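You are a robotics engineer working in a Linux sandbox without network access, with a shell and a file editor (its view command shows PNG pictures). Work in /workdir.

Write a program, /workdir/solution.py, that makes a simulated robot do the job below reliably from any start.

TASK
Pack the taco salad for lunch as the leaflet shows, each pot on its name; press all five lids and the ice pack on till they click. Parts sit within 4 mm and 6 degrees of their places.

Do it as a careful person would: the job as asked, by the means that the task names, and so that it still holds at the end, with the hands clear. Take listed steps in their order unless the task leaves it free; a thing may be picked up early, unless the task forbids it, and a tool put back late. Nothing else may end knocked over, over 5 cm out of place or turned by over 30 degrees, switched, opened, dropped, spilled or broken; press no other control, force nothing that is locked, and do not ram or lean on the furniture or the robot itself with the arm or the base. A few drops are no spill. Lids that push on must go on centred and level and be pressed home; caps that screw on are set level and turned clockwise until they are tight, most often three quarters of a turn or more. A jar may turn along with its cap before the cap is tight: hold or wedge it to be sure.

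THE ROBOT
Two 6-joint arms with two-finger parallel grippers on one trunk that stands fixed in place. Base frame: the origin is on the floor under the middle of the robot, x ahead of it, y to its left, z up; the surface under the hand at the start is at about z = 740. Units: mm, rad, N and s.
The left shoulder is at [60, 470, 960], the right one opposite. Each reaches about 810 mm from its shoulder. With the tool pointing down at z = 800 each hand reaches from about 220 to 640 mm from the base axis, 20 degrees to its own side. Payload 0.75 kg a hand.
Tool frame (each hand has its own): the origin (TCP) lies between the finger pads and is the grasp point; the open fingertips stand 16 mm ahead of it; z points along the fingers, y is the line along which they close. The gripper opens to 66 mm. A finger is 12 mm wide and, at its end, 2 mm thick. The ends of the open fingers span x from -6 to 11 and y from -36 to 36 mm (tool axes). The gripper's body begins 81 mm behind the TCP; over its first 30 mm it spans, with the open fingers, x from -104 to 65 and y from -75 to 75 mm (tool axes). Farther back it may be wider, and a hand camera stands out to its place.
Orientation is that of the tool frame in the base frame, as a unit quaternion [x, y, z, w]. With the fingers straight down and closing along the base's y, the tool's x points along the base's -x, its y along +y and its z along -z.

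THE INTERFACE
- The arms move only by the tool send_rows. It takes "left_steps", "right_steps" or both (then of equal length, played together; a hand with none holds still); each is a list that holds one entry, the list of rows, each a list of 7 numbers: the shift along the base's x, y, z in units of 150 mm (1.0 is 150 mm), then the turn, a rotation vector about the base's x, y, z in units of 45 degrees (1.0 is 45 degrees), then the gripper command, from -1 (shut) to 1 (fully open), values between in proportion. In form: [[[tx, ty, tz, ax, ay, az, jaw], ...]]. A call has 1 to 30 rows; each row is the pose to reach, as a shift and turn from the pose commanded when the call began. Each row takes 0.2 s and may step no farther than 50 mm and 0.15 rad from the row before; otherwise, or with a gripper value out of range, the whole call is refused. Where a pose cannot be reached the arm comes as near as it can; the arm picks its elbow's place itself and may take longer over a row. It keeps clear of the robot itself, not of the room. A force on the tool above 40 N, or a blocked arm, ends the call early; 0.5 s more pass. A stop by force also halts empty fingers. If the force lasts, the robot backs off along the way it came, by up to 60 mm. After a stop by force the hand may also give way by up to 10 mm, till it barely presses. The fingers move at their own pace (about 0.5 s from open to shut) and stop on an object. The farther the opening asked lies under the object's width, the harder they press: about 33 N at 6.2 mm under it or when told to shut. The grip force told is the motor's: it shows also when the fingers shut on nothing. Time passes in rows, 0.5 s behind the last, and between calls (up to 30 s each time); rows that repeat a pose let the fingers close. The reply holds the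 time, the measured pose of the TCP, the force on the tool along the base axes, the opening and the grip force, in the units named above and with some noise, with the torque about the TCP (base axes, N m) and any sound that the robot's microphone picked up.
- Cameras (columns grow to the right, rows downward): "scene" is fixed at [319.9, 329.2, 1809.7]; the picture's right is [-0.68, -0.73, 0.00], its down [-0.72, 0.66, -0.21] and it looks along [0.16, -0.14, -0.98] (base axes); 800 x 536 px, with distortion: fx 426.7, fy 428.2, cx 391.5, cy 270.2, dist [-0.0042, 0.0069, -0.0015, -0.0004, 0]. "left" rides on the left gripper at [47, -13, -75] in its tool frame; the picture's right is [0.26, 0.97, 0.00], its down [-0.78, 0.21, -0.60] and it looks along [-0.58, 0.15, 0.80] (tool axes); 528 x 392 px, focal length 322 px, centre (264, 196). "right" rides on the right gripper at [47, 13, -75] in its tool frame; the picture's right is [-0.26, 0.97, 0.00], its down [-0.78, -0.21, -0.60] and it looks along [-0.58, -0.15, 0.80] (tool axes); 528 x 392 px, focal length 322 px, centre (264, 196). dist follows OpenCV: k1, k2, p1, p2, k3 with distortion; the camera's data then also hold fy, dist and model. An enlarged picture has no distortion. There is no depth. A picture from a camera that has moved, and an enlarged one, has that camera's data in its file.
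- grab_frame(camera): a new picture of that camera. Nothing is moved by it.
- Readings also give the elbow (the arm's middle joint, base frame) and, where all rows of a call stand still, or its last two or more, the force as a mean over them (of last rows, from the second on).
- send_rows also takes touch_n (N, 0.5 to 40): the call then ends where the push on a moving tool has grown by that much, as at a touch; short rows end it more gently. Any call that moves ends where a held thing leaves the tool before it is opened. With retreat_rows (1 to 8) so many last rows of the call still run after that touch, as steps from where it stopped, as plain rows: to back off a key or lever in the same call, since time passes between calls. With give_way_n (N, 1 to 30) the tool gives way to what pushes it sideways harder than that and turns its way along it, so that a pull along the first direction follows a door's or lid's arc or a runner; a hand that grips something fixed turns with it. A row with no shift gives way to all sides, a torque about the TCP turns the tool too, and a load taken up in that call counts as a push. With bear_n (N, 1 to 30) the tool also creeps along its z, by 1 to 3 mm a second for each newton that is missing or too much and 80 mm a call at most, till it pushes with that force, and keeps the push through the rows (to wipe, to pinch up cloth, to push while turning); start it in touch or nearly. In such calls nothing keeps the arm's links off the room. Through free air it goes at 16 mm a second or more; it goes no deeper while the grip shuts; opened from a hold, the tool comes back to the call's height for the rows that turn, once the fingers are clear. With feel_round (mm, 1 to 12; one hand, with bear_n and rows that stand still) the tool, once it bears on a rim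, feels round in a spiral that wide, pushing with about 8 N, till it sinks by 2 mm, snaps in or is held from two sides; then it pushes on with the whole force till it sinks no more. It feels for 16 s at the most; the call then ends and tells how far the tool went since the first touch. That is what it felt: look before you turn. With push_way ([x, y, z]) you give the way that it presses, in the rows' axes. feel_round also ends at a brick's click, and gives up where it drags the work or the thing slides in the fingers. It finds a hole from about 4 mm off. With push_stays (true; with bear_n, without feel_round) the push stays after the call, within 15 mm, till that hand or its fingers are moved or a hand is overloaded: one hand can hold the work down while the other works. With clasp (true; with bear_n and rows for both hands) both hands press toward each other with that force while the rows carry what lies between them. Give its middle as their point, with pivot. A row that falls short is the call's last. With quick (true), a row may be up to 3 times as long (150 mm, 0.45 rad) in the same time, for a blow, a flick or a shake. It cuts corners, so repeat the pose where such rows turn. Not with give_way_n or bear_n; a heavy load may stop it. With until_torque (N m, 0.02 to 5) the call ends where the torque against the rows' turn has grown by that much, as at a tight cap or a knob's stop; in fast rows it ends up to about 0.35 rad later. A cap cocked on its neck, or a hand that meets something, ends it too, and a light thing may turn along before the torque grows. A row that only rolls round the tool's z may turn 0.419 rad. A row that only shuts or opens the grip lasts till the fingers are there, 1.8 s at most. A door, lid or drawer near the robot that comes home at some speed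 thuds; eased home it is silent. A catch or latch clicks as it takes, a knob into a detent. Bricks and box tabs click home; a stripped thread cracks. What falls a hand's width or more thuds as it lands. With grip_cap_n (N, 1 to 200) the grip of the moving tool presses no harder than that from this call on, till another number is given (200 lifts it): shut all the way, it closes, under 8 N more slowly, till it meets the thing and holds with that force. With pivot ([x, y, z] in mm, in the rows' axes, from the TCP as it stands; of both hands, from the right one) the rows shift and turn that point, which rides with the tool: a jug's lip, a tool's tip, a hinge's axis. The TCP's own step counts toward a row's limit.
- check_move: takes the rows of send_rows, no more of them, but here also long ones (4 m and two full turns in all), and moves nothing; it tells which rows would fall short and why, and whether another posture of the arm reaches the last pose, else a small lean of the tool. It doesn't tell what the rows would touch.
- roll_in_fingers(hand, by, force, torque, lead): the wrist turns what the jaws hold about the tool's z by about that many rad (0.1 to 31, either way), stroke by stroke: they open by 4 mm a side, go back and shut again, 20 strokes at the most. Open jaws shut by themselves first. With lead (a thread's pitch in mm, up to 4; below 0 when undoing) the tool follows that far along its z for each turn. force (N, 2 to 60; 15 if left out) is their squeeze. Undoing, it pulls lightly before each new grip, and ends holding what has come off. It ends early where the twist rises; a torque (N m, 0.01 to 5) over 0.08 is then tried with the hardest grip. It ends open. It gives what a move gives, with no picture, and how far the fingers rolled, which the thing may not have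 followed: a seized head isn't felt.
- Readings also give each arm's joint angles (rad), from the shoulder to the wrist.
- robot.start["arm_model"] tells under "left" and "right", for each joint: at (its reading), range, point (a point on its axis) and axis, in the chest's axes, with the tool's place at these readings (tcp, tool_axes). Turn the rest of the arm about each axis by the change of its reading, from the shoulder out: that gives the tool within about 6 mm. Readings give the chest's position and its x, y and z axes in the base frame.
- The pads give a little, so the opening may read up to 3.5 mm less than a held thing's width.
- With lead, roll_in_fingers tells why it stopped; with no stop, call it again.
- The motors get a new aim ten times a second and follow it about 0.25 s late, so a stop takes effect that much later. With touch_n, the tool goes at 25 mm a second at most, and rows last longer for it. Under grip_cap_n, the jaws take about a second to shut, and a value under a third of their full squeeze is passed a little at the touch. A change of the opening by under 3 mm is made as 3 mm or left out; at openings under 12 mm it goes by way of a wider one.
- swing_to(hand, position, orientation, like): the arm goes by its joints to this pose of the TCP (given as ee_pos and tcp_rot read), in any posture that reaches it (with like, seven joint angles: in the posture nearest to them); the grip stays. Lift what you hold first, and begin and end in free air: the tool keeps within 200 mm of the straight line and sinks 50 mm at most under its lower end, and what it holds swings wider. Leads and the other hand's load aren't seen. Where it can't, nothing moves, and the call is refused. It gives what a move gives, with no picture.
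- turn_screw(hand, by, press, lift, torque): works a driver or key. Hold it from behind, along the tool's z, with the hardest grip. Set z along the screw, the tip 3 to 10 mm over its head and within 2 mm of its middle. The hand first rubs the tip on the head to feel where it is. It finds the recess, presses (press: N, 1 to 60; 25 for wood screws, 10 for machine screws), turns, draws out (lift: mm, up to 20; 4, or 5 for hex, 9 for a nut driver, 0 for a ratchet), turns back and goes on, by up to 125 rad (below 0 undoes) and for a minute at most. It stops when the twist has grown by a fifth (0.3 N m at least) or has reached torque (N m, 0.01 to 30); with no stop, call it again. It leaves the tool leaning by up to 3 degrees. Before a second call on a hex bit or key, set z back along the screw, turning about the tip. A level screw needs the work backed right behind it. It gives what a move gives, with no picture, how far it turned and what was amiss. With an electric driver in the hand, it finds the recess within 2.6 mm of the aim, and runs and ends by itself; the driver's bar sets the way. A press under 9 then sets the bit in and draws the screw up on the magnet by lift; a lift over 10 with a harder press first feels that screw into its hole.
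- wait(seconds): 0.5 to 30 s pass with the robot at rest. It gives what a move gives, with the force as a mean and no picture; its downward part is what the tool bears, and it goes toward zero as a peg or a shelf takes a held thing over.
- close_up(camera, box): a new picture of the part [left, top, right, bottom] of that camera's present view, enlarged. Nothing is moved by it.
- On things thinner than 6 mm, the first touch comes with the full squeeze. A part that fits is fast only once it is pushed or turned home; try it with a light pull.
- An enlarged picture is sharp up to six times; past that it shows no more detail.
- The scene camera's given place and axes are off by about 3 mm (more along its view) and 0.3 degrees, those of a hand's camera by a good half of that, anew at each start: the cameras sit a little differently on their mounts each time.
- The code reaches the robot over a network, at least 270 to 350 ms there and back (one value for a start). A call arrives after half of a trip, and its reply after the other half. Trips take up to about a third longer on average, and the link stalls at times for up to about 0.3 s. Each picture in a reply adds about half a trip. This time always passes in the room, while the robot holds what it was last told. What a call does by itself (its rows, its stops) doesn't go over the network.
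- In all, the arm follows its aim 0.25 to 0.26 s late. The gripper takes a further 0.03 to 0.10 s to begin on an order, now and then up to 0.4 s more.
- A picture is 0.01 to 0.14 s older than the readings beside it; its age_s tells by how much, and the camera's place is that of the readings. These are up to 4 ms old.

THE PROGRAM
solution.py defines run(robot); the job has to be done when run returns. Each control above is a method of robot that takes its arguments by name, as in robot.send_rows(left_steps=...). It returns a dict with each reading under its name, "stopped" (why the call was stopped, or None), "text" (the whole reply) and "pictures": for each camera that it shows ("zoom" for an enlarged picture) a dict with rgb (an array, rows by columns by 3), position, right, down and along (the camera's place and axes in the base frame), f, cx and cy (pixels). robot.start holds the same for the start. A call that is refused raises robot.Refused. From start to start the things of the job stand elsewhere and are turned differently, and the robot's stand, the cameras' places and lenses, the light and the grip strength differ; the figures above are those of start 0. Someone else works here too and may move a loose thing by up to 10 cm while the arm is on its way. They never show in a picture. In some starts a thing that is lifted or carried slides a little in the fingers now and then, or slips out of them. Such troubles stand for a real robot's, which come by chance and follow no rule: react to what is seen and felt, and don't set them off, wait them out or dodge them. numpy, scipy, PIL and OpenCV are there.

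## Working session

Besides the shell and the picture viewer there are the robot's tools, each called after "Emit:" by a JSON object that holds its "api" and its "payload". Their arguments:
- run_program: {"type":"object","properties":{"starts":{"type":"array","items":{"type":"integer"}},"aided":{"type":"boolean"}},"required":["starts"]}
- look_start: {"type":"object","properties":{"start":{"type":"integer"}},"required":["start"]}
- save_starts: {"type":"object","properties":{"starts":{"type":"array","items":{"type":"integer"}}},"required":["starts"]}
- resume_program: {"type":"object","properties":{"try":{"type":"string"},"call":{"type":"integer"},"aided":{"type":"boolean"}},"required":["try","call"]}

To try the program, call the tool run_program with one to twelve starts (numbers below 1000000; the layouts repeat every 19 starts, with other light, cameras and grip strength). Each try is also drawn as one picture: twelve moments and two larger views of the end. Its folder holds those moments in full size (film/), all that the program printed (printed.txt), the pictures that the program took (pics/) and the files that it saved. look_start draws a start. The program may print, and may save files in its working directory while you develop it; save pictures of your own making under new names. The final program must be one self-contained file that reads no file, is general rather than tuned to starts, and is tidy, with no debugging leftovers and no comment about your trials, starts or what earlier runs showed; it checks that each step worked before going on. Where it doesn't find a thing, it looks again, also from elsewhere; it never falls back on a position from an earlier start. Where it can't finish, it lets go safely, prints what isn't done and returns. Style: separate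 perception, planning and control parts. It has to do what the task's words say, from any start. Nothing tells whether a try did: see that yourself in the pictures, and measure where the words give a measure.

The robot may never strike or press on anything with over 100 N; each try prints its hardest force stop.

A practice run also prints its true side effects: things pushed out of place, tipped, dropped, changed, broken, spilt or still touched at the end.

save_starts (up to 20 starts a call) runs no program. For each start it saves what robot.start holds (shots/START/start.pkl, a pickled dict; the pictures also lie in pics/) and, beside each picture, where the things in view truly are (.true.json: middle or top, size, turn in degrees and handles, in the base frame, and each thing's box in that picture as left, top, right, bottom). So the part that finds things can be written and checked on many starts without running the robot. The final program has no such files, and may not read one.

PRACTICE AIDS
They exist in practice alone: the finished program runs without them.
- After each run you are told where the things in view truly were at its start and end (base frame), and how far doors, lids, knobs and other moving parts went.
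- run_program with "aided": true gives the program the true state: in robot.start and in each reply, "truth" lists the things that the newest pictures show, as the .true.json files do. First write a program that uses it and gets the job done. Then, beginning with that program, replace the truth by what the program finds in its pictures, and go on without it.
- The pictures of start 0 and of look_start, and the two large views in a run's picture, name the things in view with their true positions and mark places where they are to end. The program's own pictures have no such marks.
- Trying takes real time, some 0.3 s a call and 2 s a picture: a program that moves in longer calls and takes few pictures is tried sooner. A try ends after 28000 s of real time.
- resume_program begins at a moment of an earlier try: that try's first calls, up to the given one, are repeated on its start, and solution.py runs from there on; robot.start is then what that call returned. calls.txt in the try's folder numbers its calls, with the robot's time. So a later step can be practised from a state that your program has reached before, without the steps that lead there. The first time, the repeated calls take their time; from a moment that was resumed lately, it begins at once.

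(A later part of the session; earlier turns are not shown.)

```bash
cd /workdir && ls && wc -l src/* && cat tmp/mk_a.txt | tail -90
```

```text
__pycache__
bat.py
build.sh
core.py
dev.py
exp1.py
exp2.py
explib.py
kin0.py
mk.sh
mock.py
off.py
old
pics
pr.sh
r
runs
sheet.py
shots
solution.py
src
start0
tmp
v.py
vis0.py
   141 src/10_geometry.py
   333 src/20_shapes.py
   184 src/30_fitting.py
   124 src/35_estimation.py
   142 src/40_finding.py
   228 src/45_sight.py
   290 src/50_control.py
   352 src/60_planning.py
   196 src/65_handling.py
   231 src/70_job.py
  2221 total
0:2 ho:L0(1) [mince pot by [15.2 46.5]] mi:L6(2) be:L12(2) to:L12(1) ch:L12(1) po:L18(2) po:L12(2) po:R12(0)> po:L12(1) po:R12(0)> po:L12(1) fo:L0(3) tu:R42p(20)> tu:L24(2) ic:R0(0)> ic:L12(1) OK tub [537.2 190.6] 3 calls 454 rows 3696 {} 35 
1:2 ho:L12p(1) mi:L18(1) be:L12(1) to:L6(2) [cheese pot by [-62.5 34.7]] ch:L6(2) po:R18(1)> po:L6(1) po:R6(0)> po:L6(1) po:R6(0)> po:L18(1) po:R6(0)> po:L12(1) fo:L30(6) tu:R30p(10)> tu:L18(3) ic:R0(0)> ic:L18(2) OK tub [520.5 161.9] 24 calls 483 rows 4022 {} 41 
2:2 [holder by [ 0.2 -17.2]] ho:L0(0) mi:L12(2) be:L12(1) to:L12(2) ch:L12(1) po:R24(3) po:R12(2) po:R18(2) po:R6(1) fo:R18(1)> fo:R12(2) tu:R18(1) ic:R18(2) OK tub [364.6 45.7] -74 calls 385 rows 3149 {} 138 
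3:2 [holder by [ 57.4 -61.3]] ho:L24p(3) mi:L18(1) be:L12(1) to:L6(2) ch:L6(2) po:R6(0)> po:L6(1) po:R0(0)> po:L6(1) po:R0(0)> po:L18(1) po:R0(0)> po:L12(1) fo:R6(0)> fo:L0(1) tu:R30(6)> tu:L30(6) ic:R0(1)> ic:L24(3) OK tub [515.5 127.1] -160 calls 505 rows 4211 {} 198 
4:2 ho:L0(0) mi:L12(2) be:L18(1) to:L6(2) ch:L12(1) po:R30(4) po:R18(5) po:R12(2) po:R6(2) fo:R12(1) tu:R12(1) ic:R12(2) OK tub [331.5 52.3] -88 calls 370 rows 2975 {} 80 
5:2 ho:L6p(1) [mince pot by [-39.2 26.7]] mi:L12(1) be:L18(1) to:L6(2) ch:L12(2) po:R12(3) po:R24(2) po:R6(2) po:R12(1) fo:R12(1) tu:R18(1) ic:R6(1) OK tub [376.2 41. ] -93 calls 364 rows 2857 {} 39 
6:2 ho:L0(0) mi:L12(1) be:L18(1) to:L6(2) ch:L12(2) po:R30(6) po:R24(3) po:R6(2) po:R12(1) fo:R12(1) [tub lid by [ -8.9 -36.1]] tu:R12(1) ic:R12(1) OK tub [393.8 50.6] 77 calls 364 rows 2917 {} 37 
7:2 ho:L0(0) mi:L12(1) be:L12(1) to:L6(2) ch:L12(1) [pot lid by [-27.8 -29.1]] po:R12(1) po:R12(1) po:R6(2) po:R12(1) fo:R0(0) tu:R0(0) ic:R0(1) OK tub [328.1 -6.8] -90 calls 368 rows 2870 {} 40 
8:2 ho:L0(0) mi:L6(2) be:L12(2) to:L12(1) ch:L18(1) [pot lid by [-20.1 0.3]] po:R30(6) po:R18(3) po:R18(3) po:R6(1) fo:R24(3) tu:R24(4) ic:R24(4) OK tub [406.7 57.7] -175 calls 371 rows 3072 {} 37 
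9:2 [tub by [-11.8 15.4]] ho:L0(0) mi:L12(1) be:L12(1) to:L12(2) ch:L6(2) po:L12(2) po:L12(2) po:L24(2) po:R24(4) fo:L12(1) tu:R30p(10) ic:L30(4) OK tub [351.1 188.7] -176 calls 373 rows 3048 {} 42 
10:2 ho:L0(0) mi:L6(2) be:L12(2) to:L12(1) ch:L12(1) po:R24(2) po:R24(3) po:R6(1) po:R12(1) fo:R18(2) tu:R24(3) [ice pack by [-13.8 52.1]] ic:R24(4) OK tub [353.4 41.2] -4 calls 364 rows 2991 {} 43 
11:2 ho:L0(0) mi:L6(2) be:L12(2) to:L12(1) ch:L12(1) po:R18(1) po:R24(2) po:R6(1) po:R12(1) fo:R6(2) tu:R24(2) ic:R12(2) OK tub [397.5 -3.1] -1 calls 364 rows 2917 {} 53 
12:2 ho:L0(0) [mince pot by [ 37.6 -30.6]] mi:L12(2) be:L24(2) to:L6(2) ch:L24(2) po:R0(0)> po:L12(1) po:R24(3) po:R0(0)> po:L24(2) po:R18(2) fo:R0(1)> fo:L0(0) tu:R24p(6) ic:R0(0)> ic:L6(1) OK tub [485.7 63.2] -62 calls 458 rows 3801 {} 75 
13:2 ho:L0(0) mi:L6(2) [beans pot by [43.7 36.6]] be:L12(2) to:L12(1) ch:L18(1) po:R24(2) po:R18(1) po:R12(1) po:R6(1) fo:R6(1) tu:R12(1) ic:R12(1) OK tub [403.9 23.3] -174 calls 365 rows 2939 {} 54 
14:2 [holder by [ 8.5 -88.5]] ho:L12p(1) mi:L18(1) be:L12(1) to:L6(2) ch:L6(2) po:R24(2) po:R18(1) po:R12(1) po:R6(1) fo:R12(1) tu:R6p(4) ic:R18(2) OK tub [388.1 18.9] 0 calls 357 rows 2841 {} 47 
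15:2 ho:L0(0) mi:L12(1) be:L18(1) to:L6(2) ch:L12(2) po:R12(1) po:R12(1) po:R12(1) po:R6(2) fo:R0(1) [tub lid by [ 5.6 -15.6]] tu:R0(0) ic:R0(1) OK tub [341.8 -26.4] -89 calls 366 rows 2882 {} 50 
16:2 ho:L0(0) mi:L12(1) be:L12(1) to:L6(2) ch:L12(1) po:R24(2) po:R12(2) po:R12(1) [pot lid by [-27.1 93.1]] po:R6(2) fo:R6(0) tu:R6(0) ic:R6(1) OK tub [329.8 36.1] -89 calls 362 rows 2856 {} 58 
17:2 ho:L0(0) mi:L6(2) be:L6(2) to:L12(1) ch:L12(1) po:R24(2) po:R18(2) po:R12(1) po:R6(1) fo:R6(4) [tub lid by [-16.8 90.9]] tu:R24(2) ic:R18(2) OK tub [348.1 13.2] 180 calls 358 rows 2846 {} 56 
18:2 ho:L6p(1) mi:L12(1) be:L18(1) to:L6(2) ch:L12(2) po:R18(1)> po:L12(1) po:R6(0)> po:L6(2) po:R6(0)> po:L18(1) po:R6(0)> po:L6(1) [fork by [-52.9 80.4]] fo:L0(3) ic:R0(0)> tu:R30p(8)> tu:L24(2) ic:R12(1)> ic:L0(1) OK tub [540.6 157.8] -77 calls 510 rows 4239 {} 81 
0:3 ho:L6p(1) mi:L18(1) be:L12(1) to:L6(2) ch:L6(2) po:L24(2) po:L18(3) po:R0(0)> po:L18(1) po:R6(0)> po:L12(1) fo:L6(0) [tub lid by [-10.9 -17.9]] tu:R30p(8)> tu:L24(2) ic:R12(1)> ic:L0(1) OK tub [547.3 190.5] 3 calls 448 rows 3597 {} 62 
1:3 [holder by [-5.8 31.5]] ho:L6p(1) mi:L18(1) be:L12(1) to:L12(2) ch:L6(2) po:R18(1)> po:L6(1) po:R6(0)> po:L6(1) po:R6(0)> po:L18(1) po:R6(0)> po:L12(1) fo:L24(3) tu:R30p(10)> tu:L24(2) ic:R0(0)> ic:L12(2) OK tub [520.1 161.8] 24 calls 486 rows 4044 {} 79 
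2:3 ho:L0(0) mi:L12(2) be:L12(1) [tomato pot by [-36.7 36.7]] to:L6(2) ch:L12(1) po:R30(4) po:R18(2) po:R12(2) po:R6(1) fo:R18(1)> fo:R18(2) tu:R18(2) ic:R18(2) OK tub [364.6 43.4] -74 calls 384 rows 3132 {} 56 
3:3 ho:L6(1) mi:L6(2) be:L6(2) to:L12(1) ch:L18(1) po:L30(5) po:R0(0)> po:L6(1) po:R0(0)> po:L18(1) po:R0(0)> po:L12(1) fo:L30(5) tu:R36(10)> tu:L30(6) ic:R0(0)> ic:L24(2) OK tub [515.5 125.8] -160 calls 463 rows 3885 {} 84 
4:3 ho:L0(0) mi:L12(1) be:L12(1) to:L6(2) ch:L12(1) po:R24(2) po:R12(2) po:R12(1) po:R6(2) [fork by [ 66.8 -54.7]] fo:R6(1) tu:R6(0) ic:R6(1) OK tub [331.5 53.6] -88 calls 368 rows 2945 {} 62 
5:3 ho:L12(1) mi:L18(1) [beans pot by [ 44. -48.1]] be:L18(1) to:L6(2) ch:L12(2) po:R30(6) po:R30(4) po:R12(2) po:R12(2) fo:R12(1) tu:R18(4) ic:R18(2) OK tub [374.8 41.1] -93 calls 370 rows 2962 {} 49 
6:3 ho:L0(0) mi:L12(1) be:L12(1) to:L6(2) [cheese pot by [-0.4 -6. ]] ch:L12(2) po:R30(6) po:R30(4) po:R6(2) po:R12(2) fo:R18(1) tu:R18(1) ic:R18(2) OK tub [373.8 60.3] 89 calls 367 rows 2971 {} 48 
7:3 ho:L0(0) mi:L12(1) be:L18(1) to:L6(2) ch:L18(2) po:R12(1) po:R12(1) po:R6(2) po:R12(1) fo:R0(0) [tub lid by [ 0.8 66.5]] tu:R0(0) ic:R0(1) OK tub [328.1 -8. ] -90 calls 367 rows 2865 {} 48 
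8:3 ho:L0(0) mi:L6(2) be:L12(2) [tomato pot by [-8.9 37.3]] to:L12(1) ch:L18(1) po:R30(4) po:R18(3) po:R18(2) po:R6(1) fo:R18(2) tu:R24(2) ic:R24(3) OK tub [406.7 56.8] -175 calls 370 rows 3077 {} 46 
9:3 ho:L0(0) mi:L12(1) be:L12(1) to:L12(2) ch:L6(2) po:L6(2) po:L12(2) po:L24(2) [pot lid by [-3.6 0.6]] po:R30(6) fo:L0(2) tu:R36p(13) ic:L30(4) OK tub [350.6 191.3] -176 calls 376 rows 3102 {} 44 
10:3 ho:L0(0) mi:L6(2) be:L12(2) to:L12(1) ch:L18(1) po:R12(1) [pot lid by [-28.7 59.5]] po:R18(1) po:R6(1) po:R6(1) fo:R0(1) tu:R6(1) ic:R6(1) OK tub [365.4 40. ] -4 calls 364 rows 2901 {} 43 
11:3 ho:L6(0) [mince pot by [ 11.3 -93.4]] mi:L6(2) be:L6(2) to:L12(1) ch:L18(1) po:R12(1) po:R24(2) po:R6(1) po:R6(1) fo:R0(1) tu:R18(1) ic:R12(1) OK tub [397.5 -0.1] -1 calls 362 rows 2873 {} 45 
12:3 ho:L0(0) mi:L12(2) be:L18(2) to:L6(2) ch:L18(2) po:R0(0)> po:L12(1) po:R24(3) [pot lid by [ 1. -6.2]] po:R0(0)> po:L24(2) po:R18(2) fo:L6(6) tu:R24p(6) ic:R0(0)> ic:L6(1) OK tub [485.7 58.7] -62 calls 437 rows 3595 {} 54 
13:3 [tub by [-59.4 -1.2]] ho:L0(0) mi:L6(2) be:L6(2) to:L18(1) ch:L18(1) po:R30(4) po:R18(2) po:R12(2) po:R6(1) fo:R12(2) tu:R18(2) ic:R18(2) OK tub [403. 28.4] -174 calls 367 rows 2984 {} 66 
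14:3 ho:L0(0) mi:L6(2) be:L6(2) to:L12(1) ch:L12(1) po:R24(2) po:R18(1) [pot lid by [-6.8 -0.8]] po:R12(1) po:R6(1) fo:R6(3) tu:R6p(4) ic:R18(2) OK tub [393.7 16.5] 0 calls 359 rows 2853 {} 73 
15:3 ho:L12(1) mi:R18(1) be:L24(2) to:L6(2) ch:L24(3) po:R12(1) po:R6(1) [pot lid by [ 5.5 50.8]] po:R12(1) po:R6(2) fo:R0(1) tu:R0(0) ic:R0(1) OK tub [329.8 -35. ] -89 calls 365 rows 2908 {} 50 
16:3 [holder by [ 6. 22.8]] ho:L0(0) mi:L12(2) be:L12(1) to:L6(2) ch:L12(1) po:R24(2) po:R12(1) po:R12(1) po:R6(2) fo:R6(0) tu:R6(0) ic:R6(1) OK tub [329.8 37.7] -89 calls 363 rows 2877 {} 57 
17:3 ho:L6(1) mi:L6(2) be:L12(2) to:L12(1) ch:L18(1) po:R18(1) po:R12(1) po:R6(1) po:R6(1) [fork by [26.1 -6.2]] fo:R0(1) tu:R6(0) ic:R6(1) OK tub [348.1 24.5] 180 calls 363 rows 2904 {} 56 
18:3 ho:L18p(2) mi:L18(1) be:L24(2) to:L6(2) [cheese pot by [68.6 19.5]] ch:L18(3) po:R18(1)> po:L12(1) po:R12(0)> po:L6(2) po:R12(0)> po:L24(2) po:R12(0)> po:L12(1) fo:L6(1)> fo:L0(2) ic:R12(1)> tu:R30p(10)> tu:L24(4) ic:R18(1)> ic:L12(1) OK tub [540.6 162. ] -77 calls 519 rows 4356 {} 76 
0:4 ho:L0(1) mi:L6(2) be:L6(2) to:L12(1) ch:L18(1) po:R12(1)> po:L6(1) po:L18(1) po:R6(0)> po:L6(1) po:R6(0)> po:L12(1) [fork by [ 22.8 -91.7]] fo:L24(3) Trouble: the left arm cannot reach that far fo:L24(7) Trouble: the left arm cannot reach that far fo:R0(1)> fo:L0(1) tu:R36p(12)> tu:L24(2) ic:R12(1)> ic:L0(1) OK tub [526. 167.3] 39 calls 527 rows 4338 {'take_/grey board': -0.5, 'carry fork/grey board': -0.1} 71 
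1:4 [tub by [-48.9 -25.9]] ho:L18p(2) mi:L18(1) be:L12(1) to:L6(2) ch:L6(2) po:R18(1)> po:L6(1) po:R12(0)> po:L6(1) po:R12(0)> po:L18(1) po:R12(0)> po:L12(1) fo:R18(1)> fo:L0(1) tu:R36p(12)> tu:L18(4) ic:R0(0)> ic:L18(2) OK tub [519. 164.5] 24 calls 508 rows 4200 {} 63 
2:4 ho:L0(0) mi:L12(2) be:L18(1) to:L6(2) ch:L18(1) po:R24(2) [pot lid by [-9.3 76.6]] po:R12(1) po:R12(1) po:R6(1) fo:R18(1)> fo:R12(2) tu:R12(1) ic:R12(1) OK tub [364.6 42.4] -74 calls 382 rows 3121 {} 45 
3:4 ho:L6p(1) mi:L18(1) be:L12(1) to:L6(2) ch:L6(2) po:R6(0)> po:L6(1) po:R0(0)> po:L6(1) po:R0(0)> po:L18(1) [pot lid by [ 7.1 47.5]] po:R0(0)> po:L12(1) fo:R6(1)> fo:L0(1) tu:R36(10)> tu:L36(10) ic:R0(0)> ic:L30(4) OK tub [515.5 124.2] -160 calls 505 rows 4222 {} 73 
4:4 ho:L0(0) mi:L12(1) be:L12(1) to:L6(2) ch:L12(1) po:R18(1) po:R12(1) po:R12(1) po:R6(2) fo:R0(1) [tub lid by [-12.5 30.3]] tu:R0(0) ic:R0(1) OK tub [331.5 54.8] -88 calls 365 rows 2882 {} 44 
5:4 ho:L6p(1) mi:L18(1) be:L18(1) to:L6(2) ch:L12(2) po:R24(3) po:R24(3) [pot lid by [-4.5 46. ]] po:R6(2) po:R12(1) fo:R12(1) tu:R18(1) ic:R12(1) OK tub [377.8 43.7] -93 calls 365 rows 2880 {} 33 
6:4 ho:L0(0) mi:L12(1) be:L12(1) to:L6(2) [cheese pot by [-55.2 68.5]] ch:L12(1) po:R30(6) po:R30(4) po:R6(2) po:R12(2) fo:R18(1) tu:R18(1) ic:R18(2) OK tub [373.7 61.8] 89 calls 368 rows 3000 {} 34 
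7:4 ho:L0(0) mi:L12(1) be:L18(1) to:L6(2) ch:L12(1) po:R12(1) po:R12(1) po:R12(1) po:R6(2) [fork by [ 42.2 -79.5]] fo:R0(0) tu:R0(0) ic:R0(1) OK tub [328.1 -6.9] -90 calls 367 rows 2902 {} 40 
8:4 ho:L6(1) mi:L6(2) be:L12(2) to:L12(1) ch:L18(1) [pot lid by [-0.7 -0.6]] po:R36(8) po:R18(3) po:R24(3) po:R6(1) fo:R24(4) tu:R30(6) ic:R30(6) OK tub [406.7 55.1] -175 calls 372 rows 3123 {'carry tub lid/tub*': -24.6, 'carry tub lid/pot lid*': -5.7, 'carry tub lid/cheese pot*': -2.8, 'carry tub lid/fork*': 7.1} 33 
9:4 ho:L0(0) mi:L6(2) be:L12(2) to:L12(1) ch:L12(1) [pot lid by [-51.2 -11.4]] po:L12(2) po:L12(2) po:L24(2) po:R24(4) fo:L6(1) tu:R30p(10) ic:L30(4) OK tub [349.2 180.3] -176 calls 373 rows 3051 {} 30 
10:4 ho:L0(0) mi:L6(2) [beans pot by [ 11.9 -94.4]] be:L12(2) to:L12(1) ch:L18(1) po:R18(1) po:R24(2) po:R6(1) po:R6(1) fo:R6(1) tu:R12(1) ic:R12(2) OK tub [353.4 38.9] -4 calls 364 rows 2934 {} 29 
11:4 ho:L6(1) mi:L6(2) be:L6(2) [tomato pot by [43.2 52.1]] to:L18(1) ch:L24(2) po:R12(1) po:R18(1) po:R6(1) po:R6(1) fo:R0(1) tu:R18(1) ic:R6(1) OK tub [397.5 -4.1] -1 calls 363 rows 2853 {} 34 
12:4 ho:L6(1) [mince pot by [ 15. -45.2]] mi:L12(2) be:L24(3) to:L6(2) ch:L24(4) po:R0(0)> po:L12(1) po:R30(6) po:R0(0)> po:L24(2) po:R24(3) fo:R0(1)> fo:L6(1) tu:R30p(8) ic:R0(1)> ic:L12(1) OK tub [485.7 60.6] -62 calls 459 rows 3837 {} 47 
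13:4 ho:L0(0) mi:L6(2) [beans pot by [ 22.1 -30.4]] be:L6(2) to:L12(1) ch:L18(1) po:R24(2) po:R18(1) po:R12(1) po:R6(1) fo:R12(1) tu:R12(1) ic:R12(1) OK tub [403.9 24.6] -174 calls 364 rows 2911 {} 25 
14:4 ho:L0(0) mi:L6(2) be:L6(2) to:L12(1) ch:L12(1) po:R12(1) po:R24(2) po:R6(1) po:R6(1) [fork by [23. -2.5]] fo:R0(1) tu:R12(4) ic:R6(1) OK tub [390.3 6.9] 0 calls 358 rows 2830 {} 27 
15:4 ho:L18(1) mi:R18(1) be:L24(4) to:L6(2) ch:L24(4) po:R12(1) po:R12(1) po:R12(1) po:R6(2) [fork by [ 64.5 -49.6]] fo:R0(1) tu:R0(0) ic:R0(1) OK tub [365.8 -37.6] -89 calls 367 rows 2939 {} 27 
16:4 ho:L0(0) mi:L12(2) be:L12(1) to:L6(2) [cheese pot by [-55.6 64.5]] ch:L12(1) po:R24(2) po:R24(3) Trouble: the right arm cannot take that pose po:R18(6) po:R12(1) po:R6(2) fo:R12(1) tu:R12(1) ic:R12(1) OK tub [329.8 39.5] -89 calls 384 rows 3069 {} 29 
17:4 Trouble: the left arm cannot reach that far Trouble: the left arm cannot reach that far Trouble: the left arm cannot reach that far Not packed: tub lid, holder, pot lid, pot lid, pot lid, pot lid, ice pack, fork, mince pot, beans pot, tomato pot, cheese pot tub [570. 58.] 156 calls 12 rows 229 {} 25 
18:4 [holder by [-11.6 -2.2]] ho:L12p(1) mi:L12(1) be:L18(1) to:L6(2) ch:L6(2) po:R18(1)> po:L12(1) po:R6(0)> po:L6(2) po:R0(0)> po:L24(2) po:R6(0)> po:L6(1) fo:L0(2) tu:R30p(8)> tu:L18(3) ic:R18(1)> ic:L6(1) OK tub [540.6 161.3] -77 calls 488 rows 4035 {} 37 
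0:5 ho:L0(0) mi:L6(2) [beans pot by [ 10.5 -35.3]] be:L12(2) to:L12(1) ch:L12(1) po:L18(1) po:L12(2) po:R0(0)> po:L18(1) po:R12(0)> po:L12(1) fo:L0(3) tu:R42p(22)> tu:L18(1) ic:R0(0)> ic:L12(1) OK tub [538.7 190.4] 3 calls 454 rows 3685 {'carry tub lid/tub lid': -1.5} 32 
1:5 ho:L12p(1) mi:L18(1) be:L12(1) to:L18(2) ch:L6(2) po:R18(1)> po:L6(1) po:R12(0)> po:L6(1) po:R12(0)> po:L18(1) po:R12(0)> po:L12(1) fo:L24(3) tu:R36p(14)> tu:L18(3) ic:R0(0)> ic:L12(2) OK tub [521.4 160.2] 24 calls 488 rows 4058 {'carry tub lid/tub lid': -0.9} 39 
2:5 ho:L0(0) mi:L12(2) be:L12(1) to:L12(2) ch:L12(1) po:R24(2) po:R6(1) [pot lid by [ 0.2 68.1]] po:R18(1) po:R6(1) fo:R6(4) tu:R12(1) ic:R12(2) OK tub [365.7 43.1] -62 calls 363 rows 2935 {} 25 
3:5 ho:L6p(1) mi:L18(1) be:L12(1) to:L6(2) ch:L6(2) po:R0(0)> po:L6(1) po:R0(0)> po:L6(1) po:R0(0)> po:L18(1) po:R0(0)> po:L12(1) fo:R0(0)> fo:L0(1) [tub lid by [-38.3 36.5]] tu:R24(4)> tu:L30(6) ic:R0(1)> ic:L30(4) OK tub [515.5 125.1] -160 calls 506 rows 4182 {} 50 
4:5 ho:L0(0) mi:L12(1) be:L6(2) to:L12(1) ch:L12(2) po:R24(2) po:R24(3) Trouble: the right arm cannot take that pose po:R18(6) po:R12(1) po:R6(2) fo:R6(1) [tub lid by [-10. -0.9]] tu:R12(1) ic:R12(1) OK tub [331.5 53. ] -88 calls 385 rows 3090 {} 33 
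5:5 [tub by [-22.5 14. ]] ho:L0(1) mi:L12(1) be:L12(1) to:L6(2) ch:L12(2) po:R30(6) po:R30(4) po:R12(2) po:R12(2) fo:R12(1) tu:R18(3) ic:R12(1) OK tub [377.3 43. ] -93 calls 367 rows 2936 {} 27 
6:5 ho:L0(0) mi:L12(1) be:L18(1) to:L6(2) ch:L12(2) po:R36(11) po:R30(6) po:R6(2) po:R12(2) fo:R18(1) tu:R18(1) ic:R18(2) OK tub [396.6 49.4] 77 calls 366 rows 2971 {} 31 
7:5 ho:L0(0) mi:L12(1) be:L18(1) to:L6(2) ch:L18(2) po:R12(1) [pot lid by [0.6 4.2]] po:R12(1) po:R12(1) po:R6(2) fo:R0(0) tu:R0(0) ic:R0(1) OK tub [328.1 -7.1] -90 calls 368 rows 2887 {} 29 
8:5 ho:L0(0) mi:L6(2) be:L12(2) to:L12(1) ch:L18(1) po:R36(8) po:R18(3) po:R24(3) po:R6(1) fo:R24(3) tu:R24(4) ic:R24(5) OK tub [406.7 58.1] -175 calls 372 rows 3093 {'carry tub lid/tub*': -3.0, 'carry tub lid/pot lid*': 7.1} 26 
9:5 ho:L0(0) mi:L12(1) be:L12(2) to:L12(2) ch:L6(2) po:L6(2) po:L6(1) po:L18(1) po:R30(6) fo:L6(4) tu:R36p(13) ic:L18(2) OK tub [345.1 190.2] -176 calls 375 rows 3113 {} 31 
10:5 ho:L0(0) mi:L6(2) be:L12(2) to:L12(1) ch:L18(1) po:R18(1) po:R24(2) [pot lid by [-9.4 88.3]] po:R6(1) po:R6(1) fo:R6(1) tu:R12(1) ic:R12(2) OK tub [353.4 39.6] -4 calls 362 rows 2911 {} 29 
11:5 ho:L18(1) mi:L6(2) be:L6(3) to:L18(1) [cheese pot by [0.4 5.6]] ch:L24(2) po:R18(1) po:R24(2) po:R6(1) po:R12(1) fo:R0(2) tu:R24(2) ic:R12(2) OK tub [397.5 0.2] -1 calls 363 rows 2900 {} 28 
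12:5 ho:L6(0) mi:L6(2) be:L6(2) to:L12(1) ch:L24(2) po:R0(0)> po:L6(2) po:R0(0)> po:L12(1) po:R24(5) po:R0(0)> po:L24(2) fo:R6(0)> fo:L0(1) tu:R30p(10) ic:R0(0)> ic:L6(1) OK tub [494.8 66.5] -2 calls 477 rows 3984 {} 50 
13:5 ho:L0(0) mi:L6(2) [beans pot by [ 41.3 -13.6]] be:L6(2) to:L12(1) ch:L18(1) po:R24(3) po:R18(1) po:R12(1) po:R6(2) fo:R12(1) tu:R18(1) ic:R18(2) OK tub [403.9 28.3] -174 calls 368 rows 2980 {} 25 
14:5 ho:L0(0) mi:L6(2) be:L12(2) [tomato pot by [72.8 34.5]] to:L12(1) ch:L12(1) po:R24(2) po:R18(1) po:R12(1) po:R6(1) fo:R6(4) tu:R18(4) ic:R12(2) OK tub [393.9 17.7] 0 calls 361 rows 2903 {} 27 
15:5 ho:L12(1) mi:L18(1) be:L24(2) to:L6(2) ch:L18(3) po:R12(1) po:R12(1) po:R6(2) [pot lid by [-46.1 35.7]] po:R12(1) fo:R0(1) tu:R0(0) ic:R0(1) OK tub [345.7 -38.8] -101 calls 359 rows 2860 {} 28 
16:5 ho:L0(0) [mince pot by [84.5 18.7]] mi:L12(1) be:L12(1) to:L6(2) ch:L12(1) po:R24(2) po:R12(2) po:R12(1) po:R6(2) fo:R6(0) tu:R6(0) ic:R6(1) OK tub [329.8 39.3] -89 calls 362 rows 2855 {} 27 
17:5 ho:L0(1) mi:L6(2) [beans pot by [ 22.3 -58.2]] be:L12(2) to:L12(1) ch:L12(1) po:R12(1) po:R12(1) po:R6(1) po:R6(1) fo:R0(1) tu:R6(0) ic:R0(1) OK tub [348.1 14.8] 180 calls 362 rows 2874 {} 29 
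18:5 ho:L12p(2) [mince pot by [-12.5 -78. ]] mi:L12(1) be:L18(1) to:L6(2) ch:L6(2) po:R18(1)> po:L12(1) po:R6(0)> po:L6(2) po:R6(0)> po:L18(1) po:R6(0)> po:L6(1) fo:L0(9) ic:R12(1)> tu:R30p(8)> tu:L24(2) ic:R18(1)> ic:L0(1) OK tub [528.6 160.4] -77 calls 500 rows 4131 {'carry fork/tub': -0.7} 54 
```

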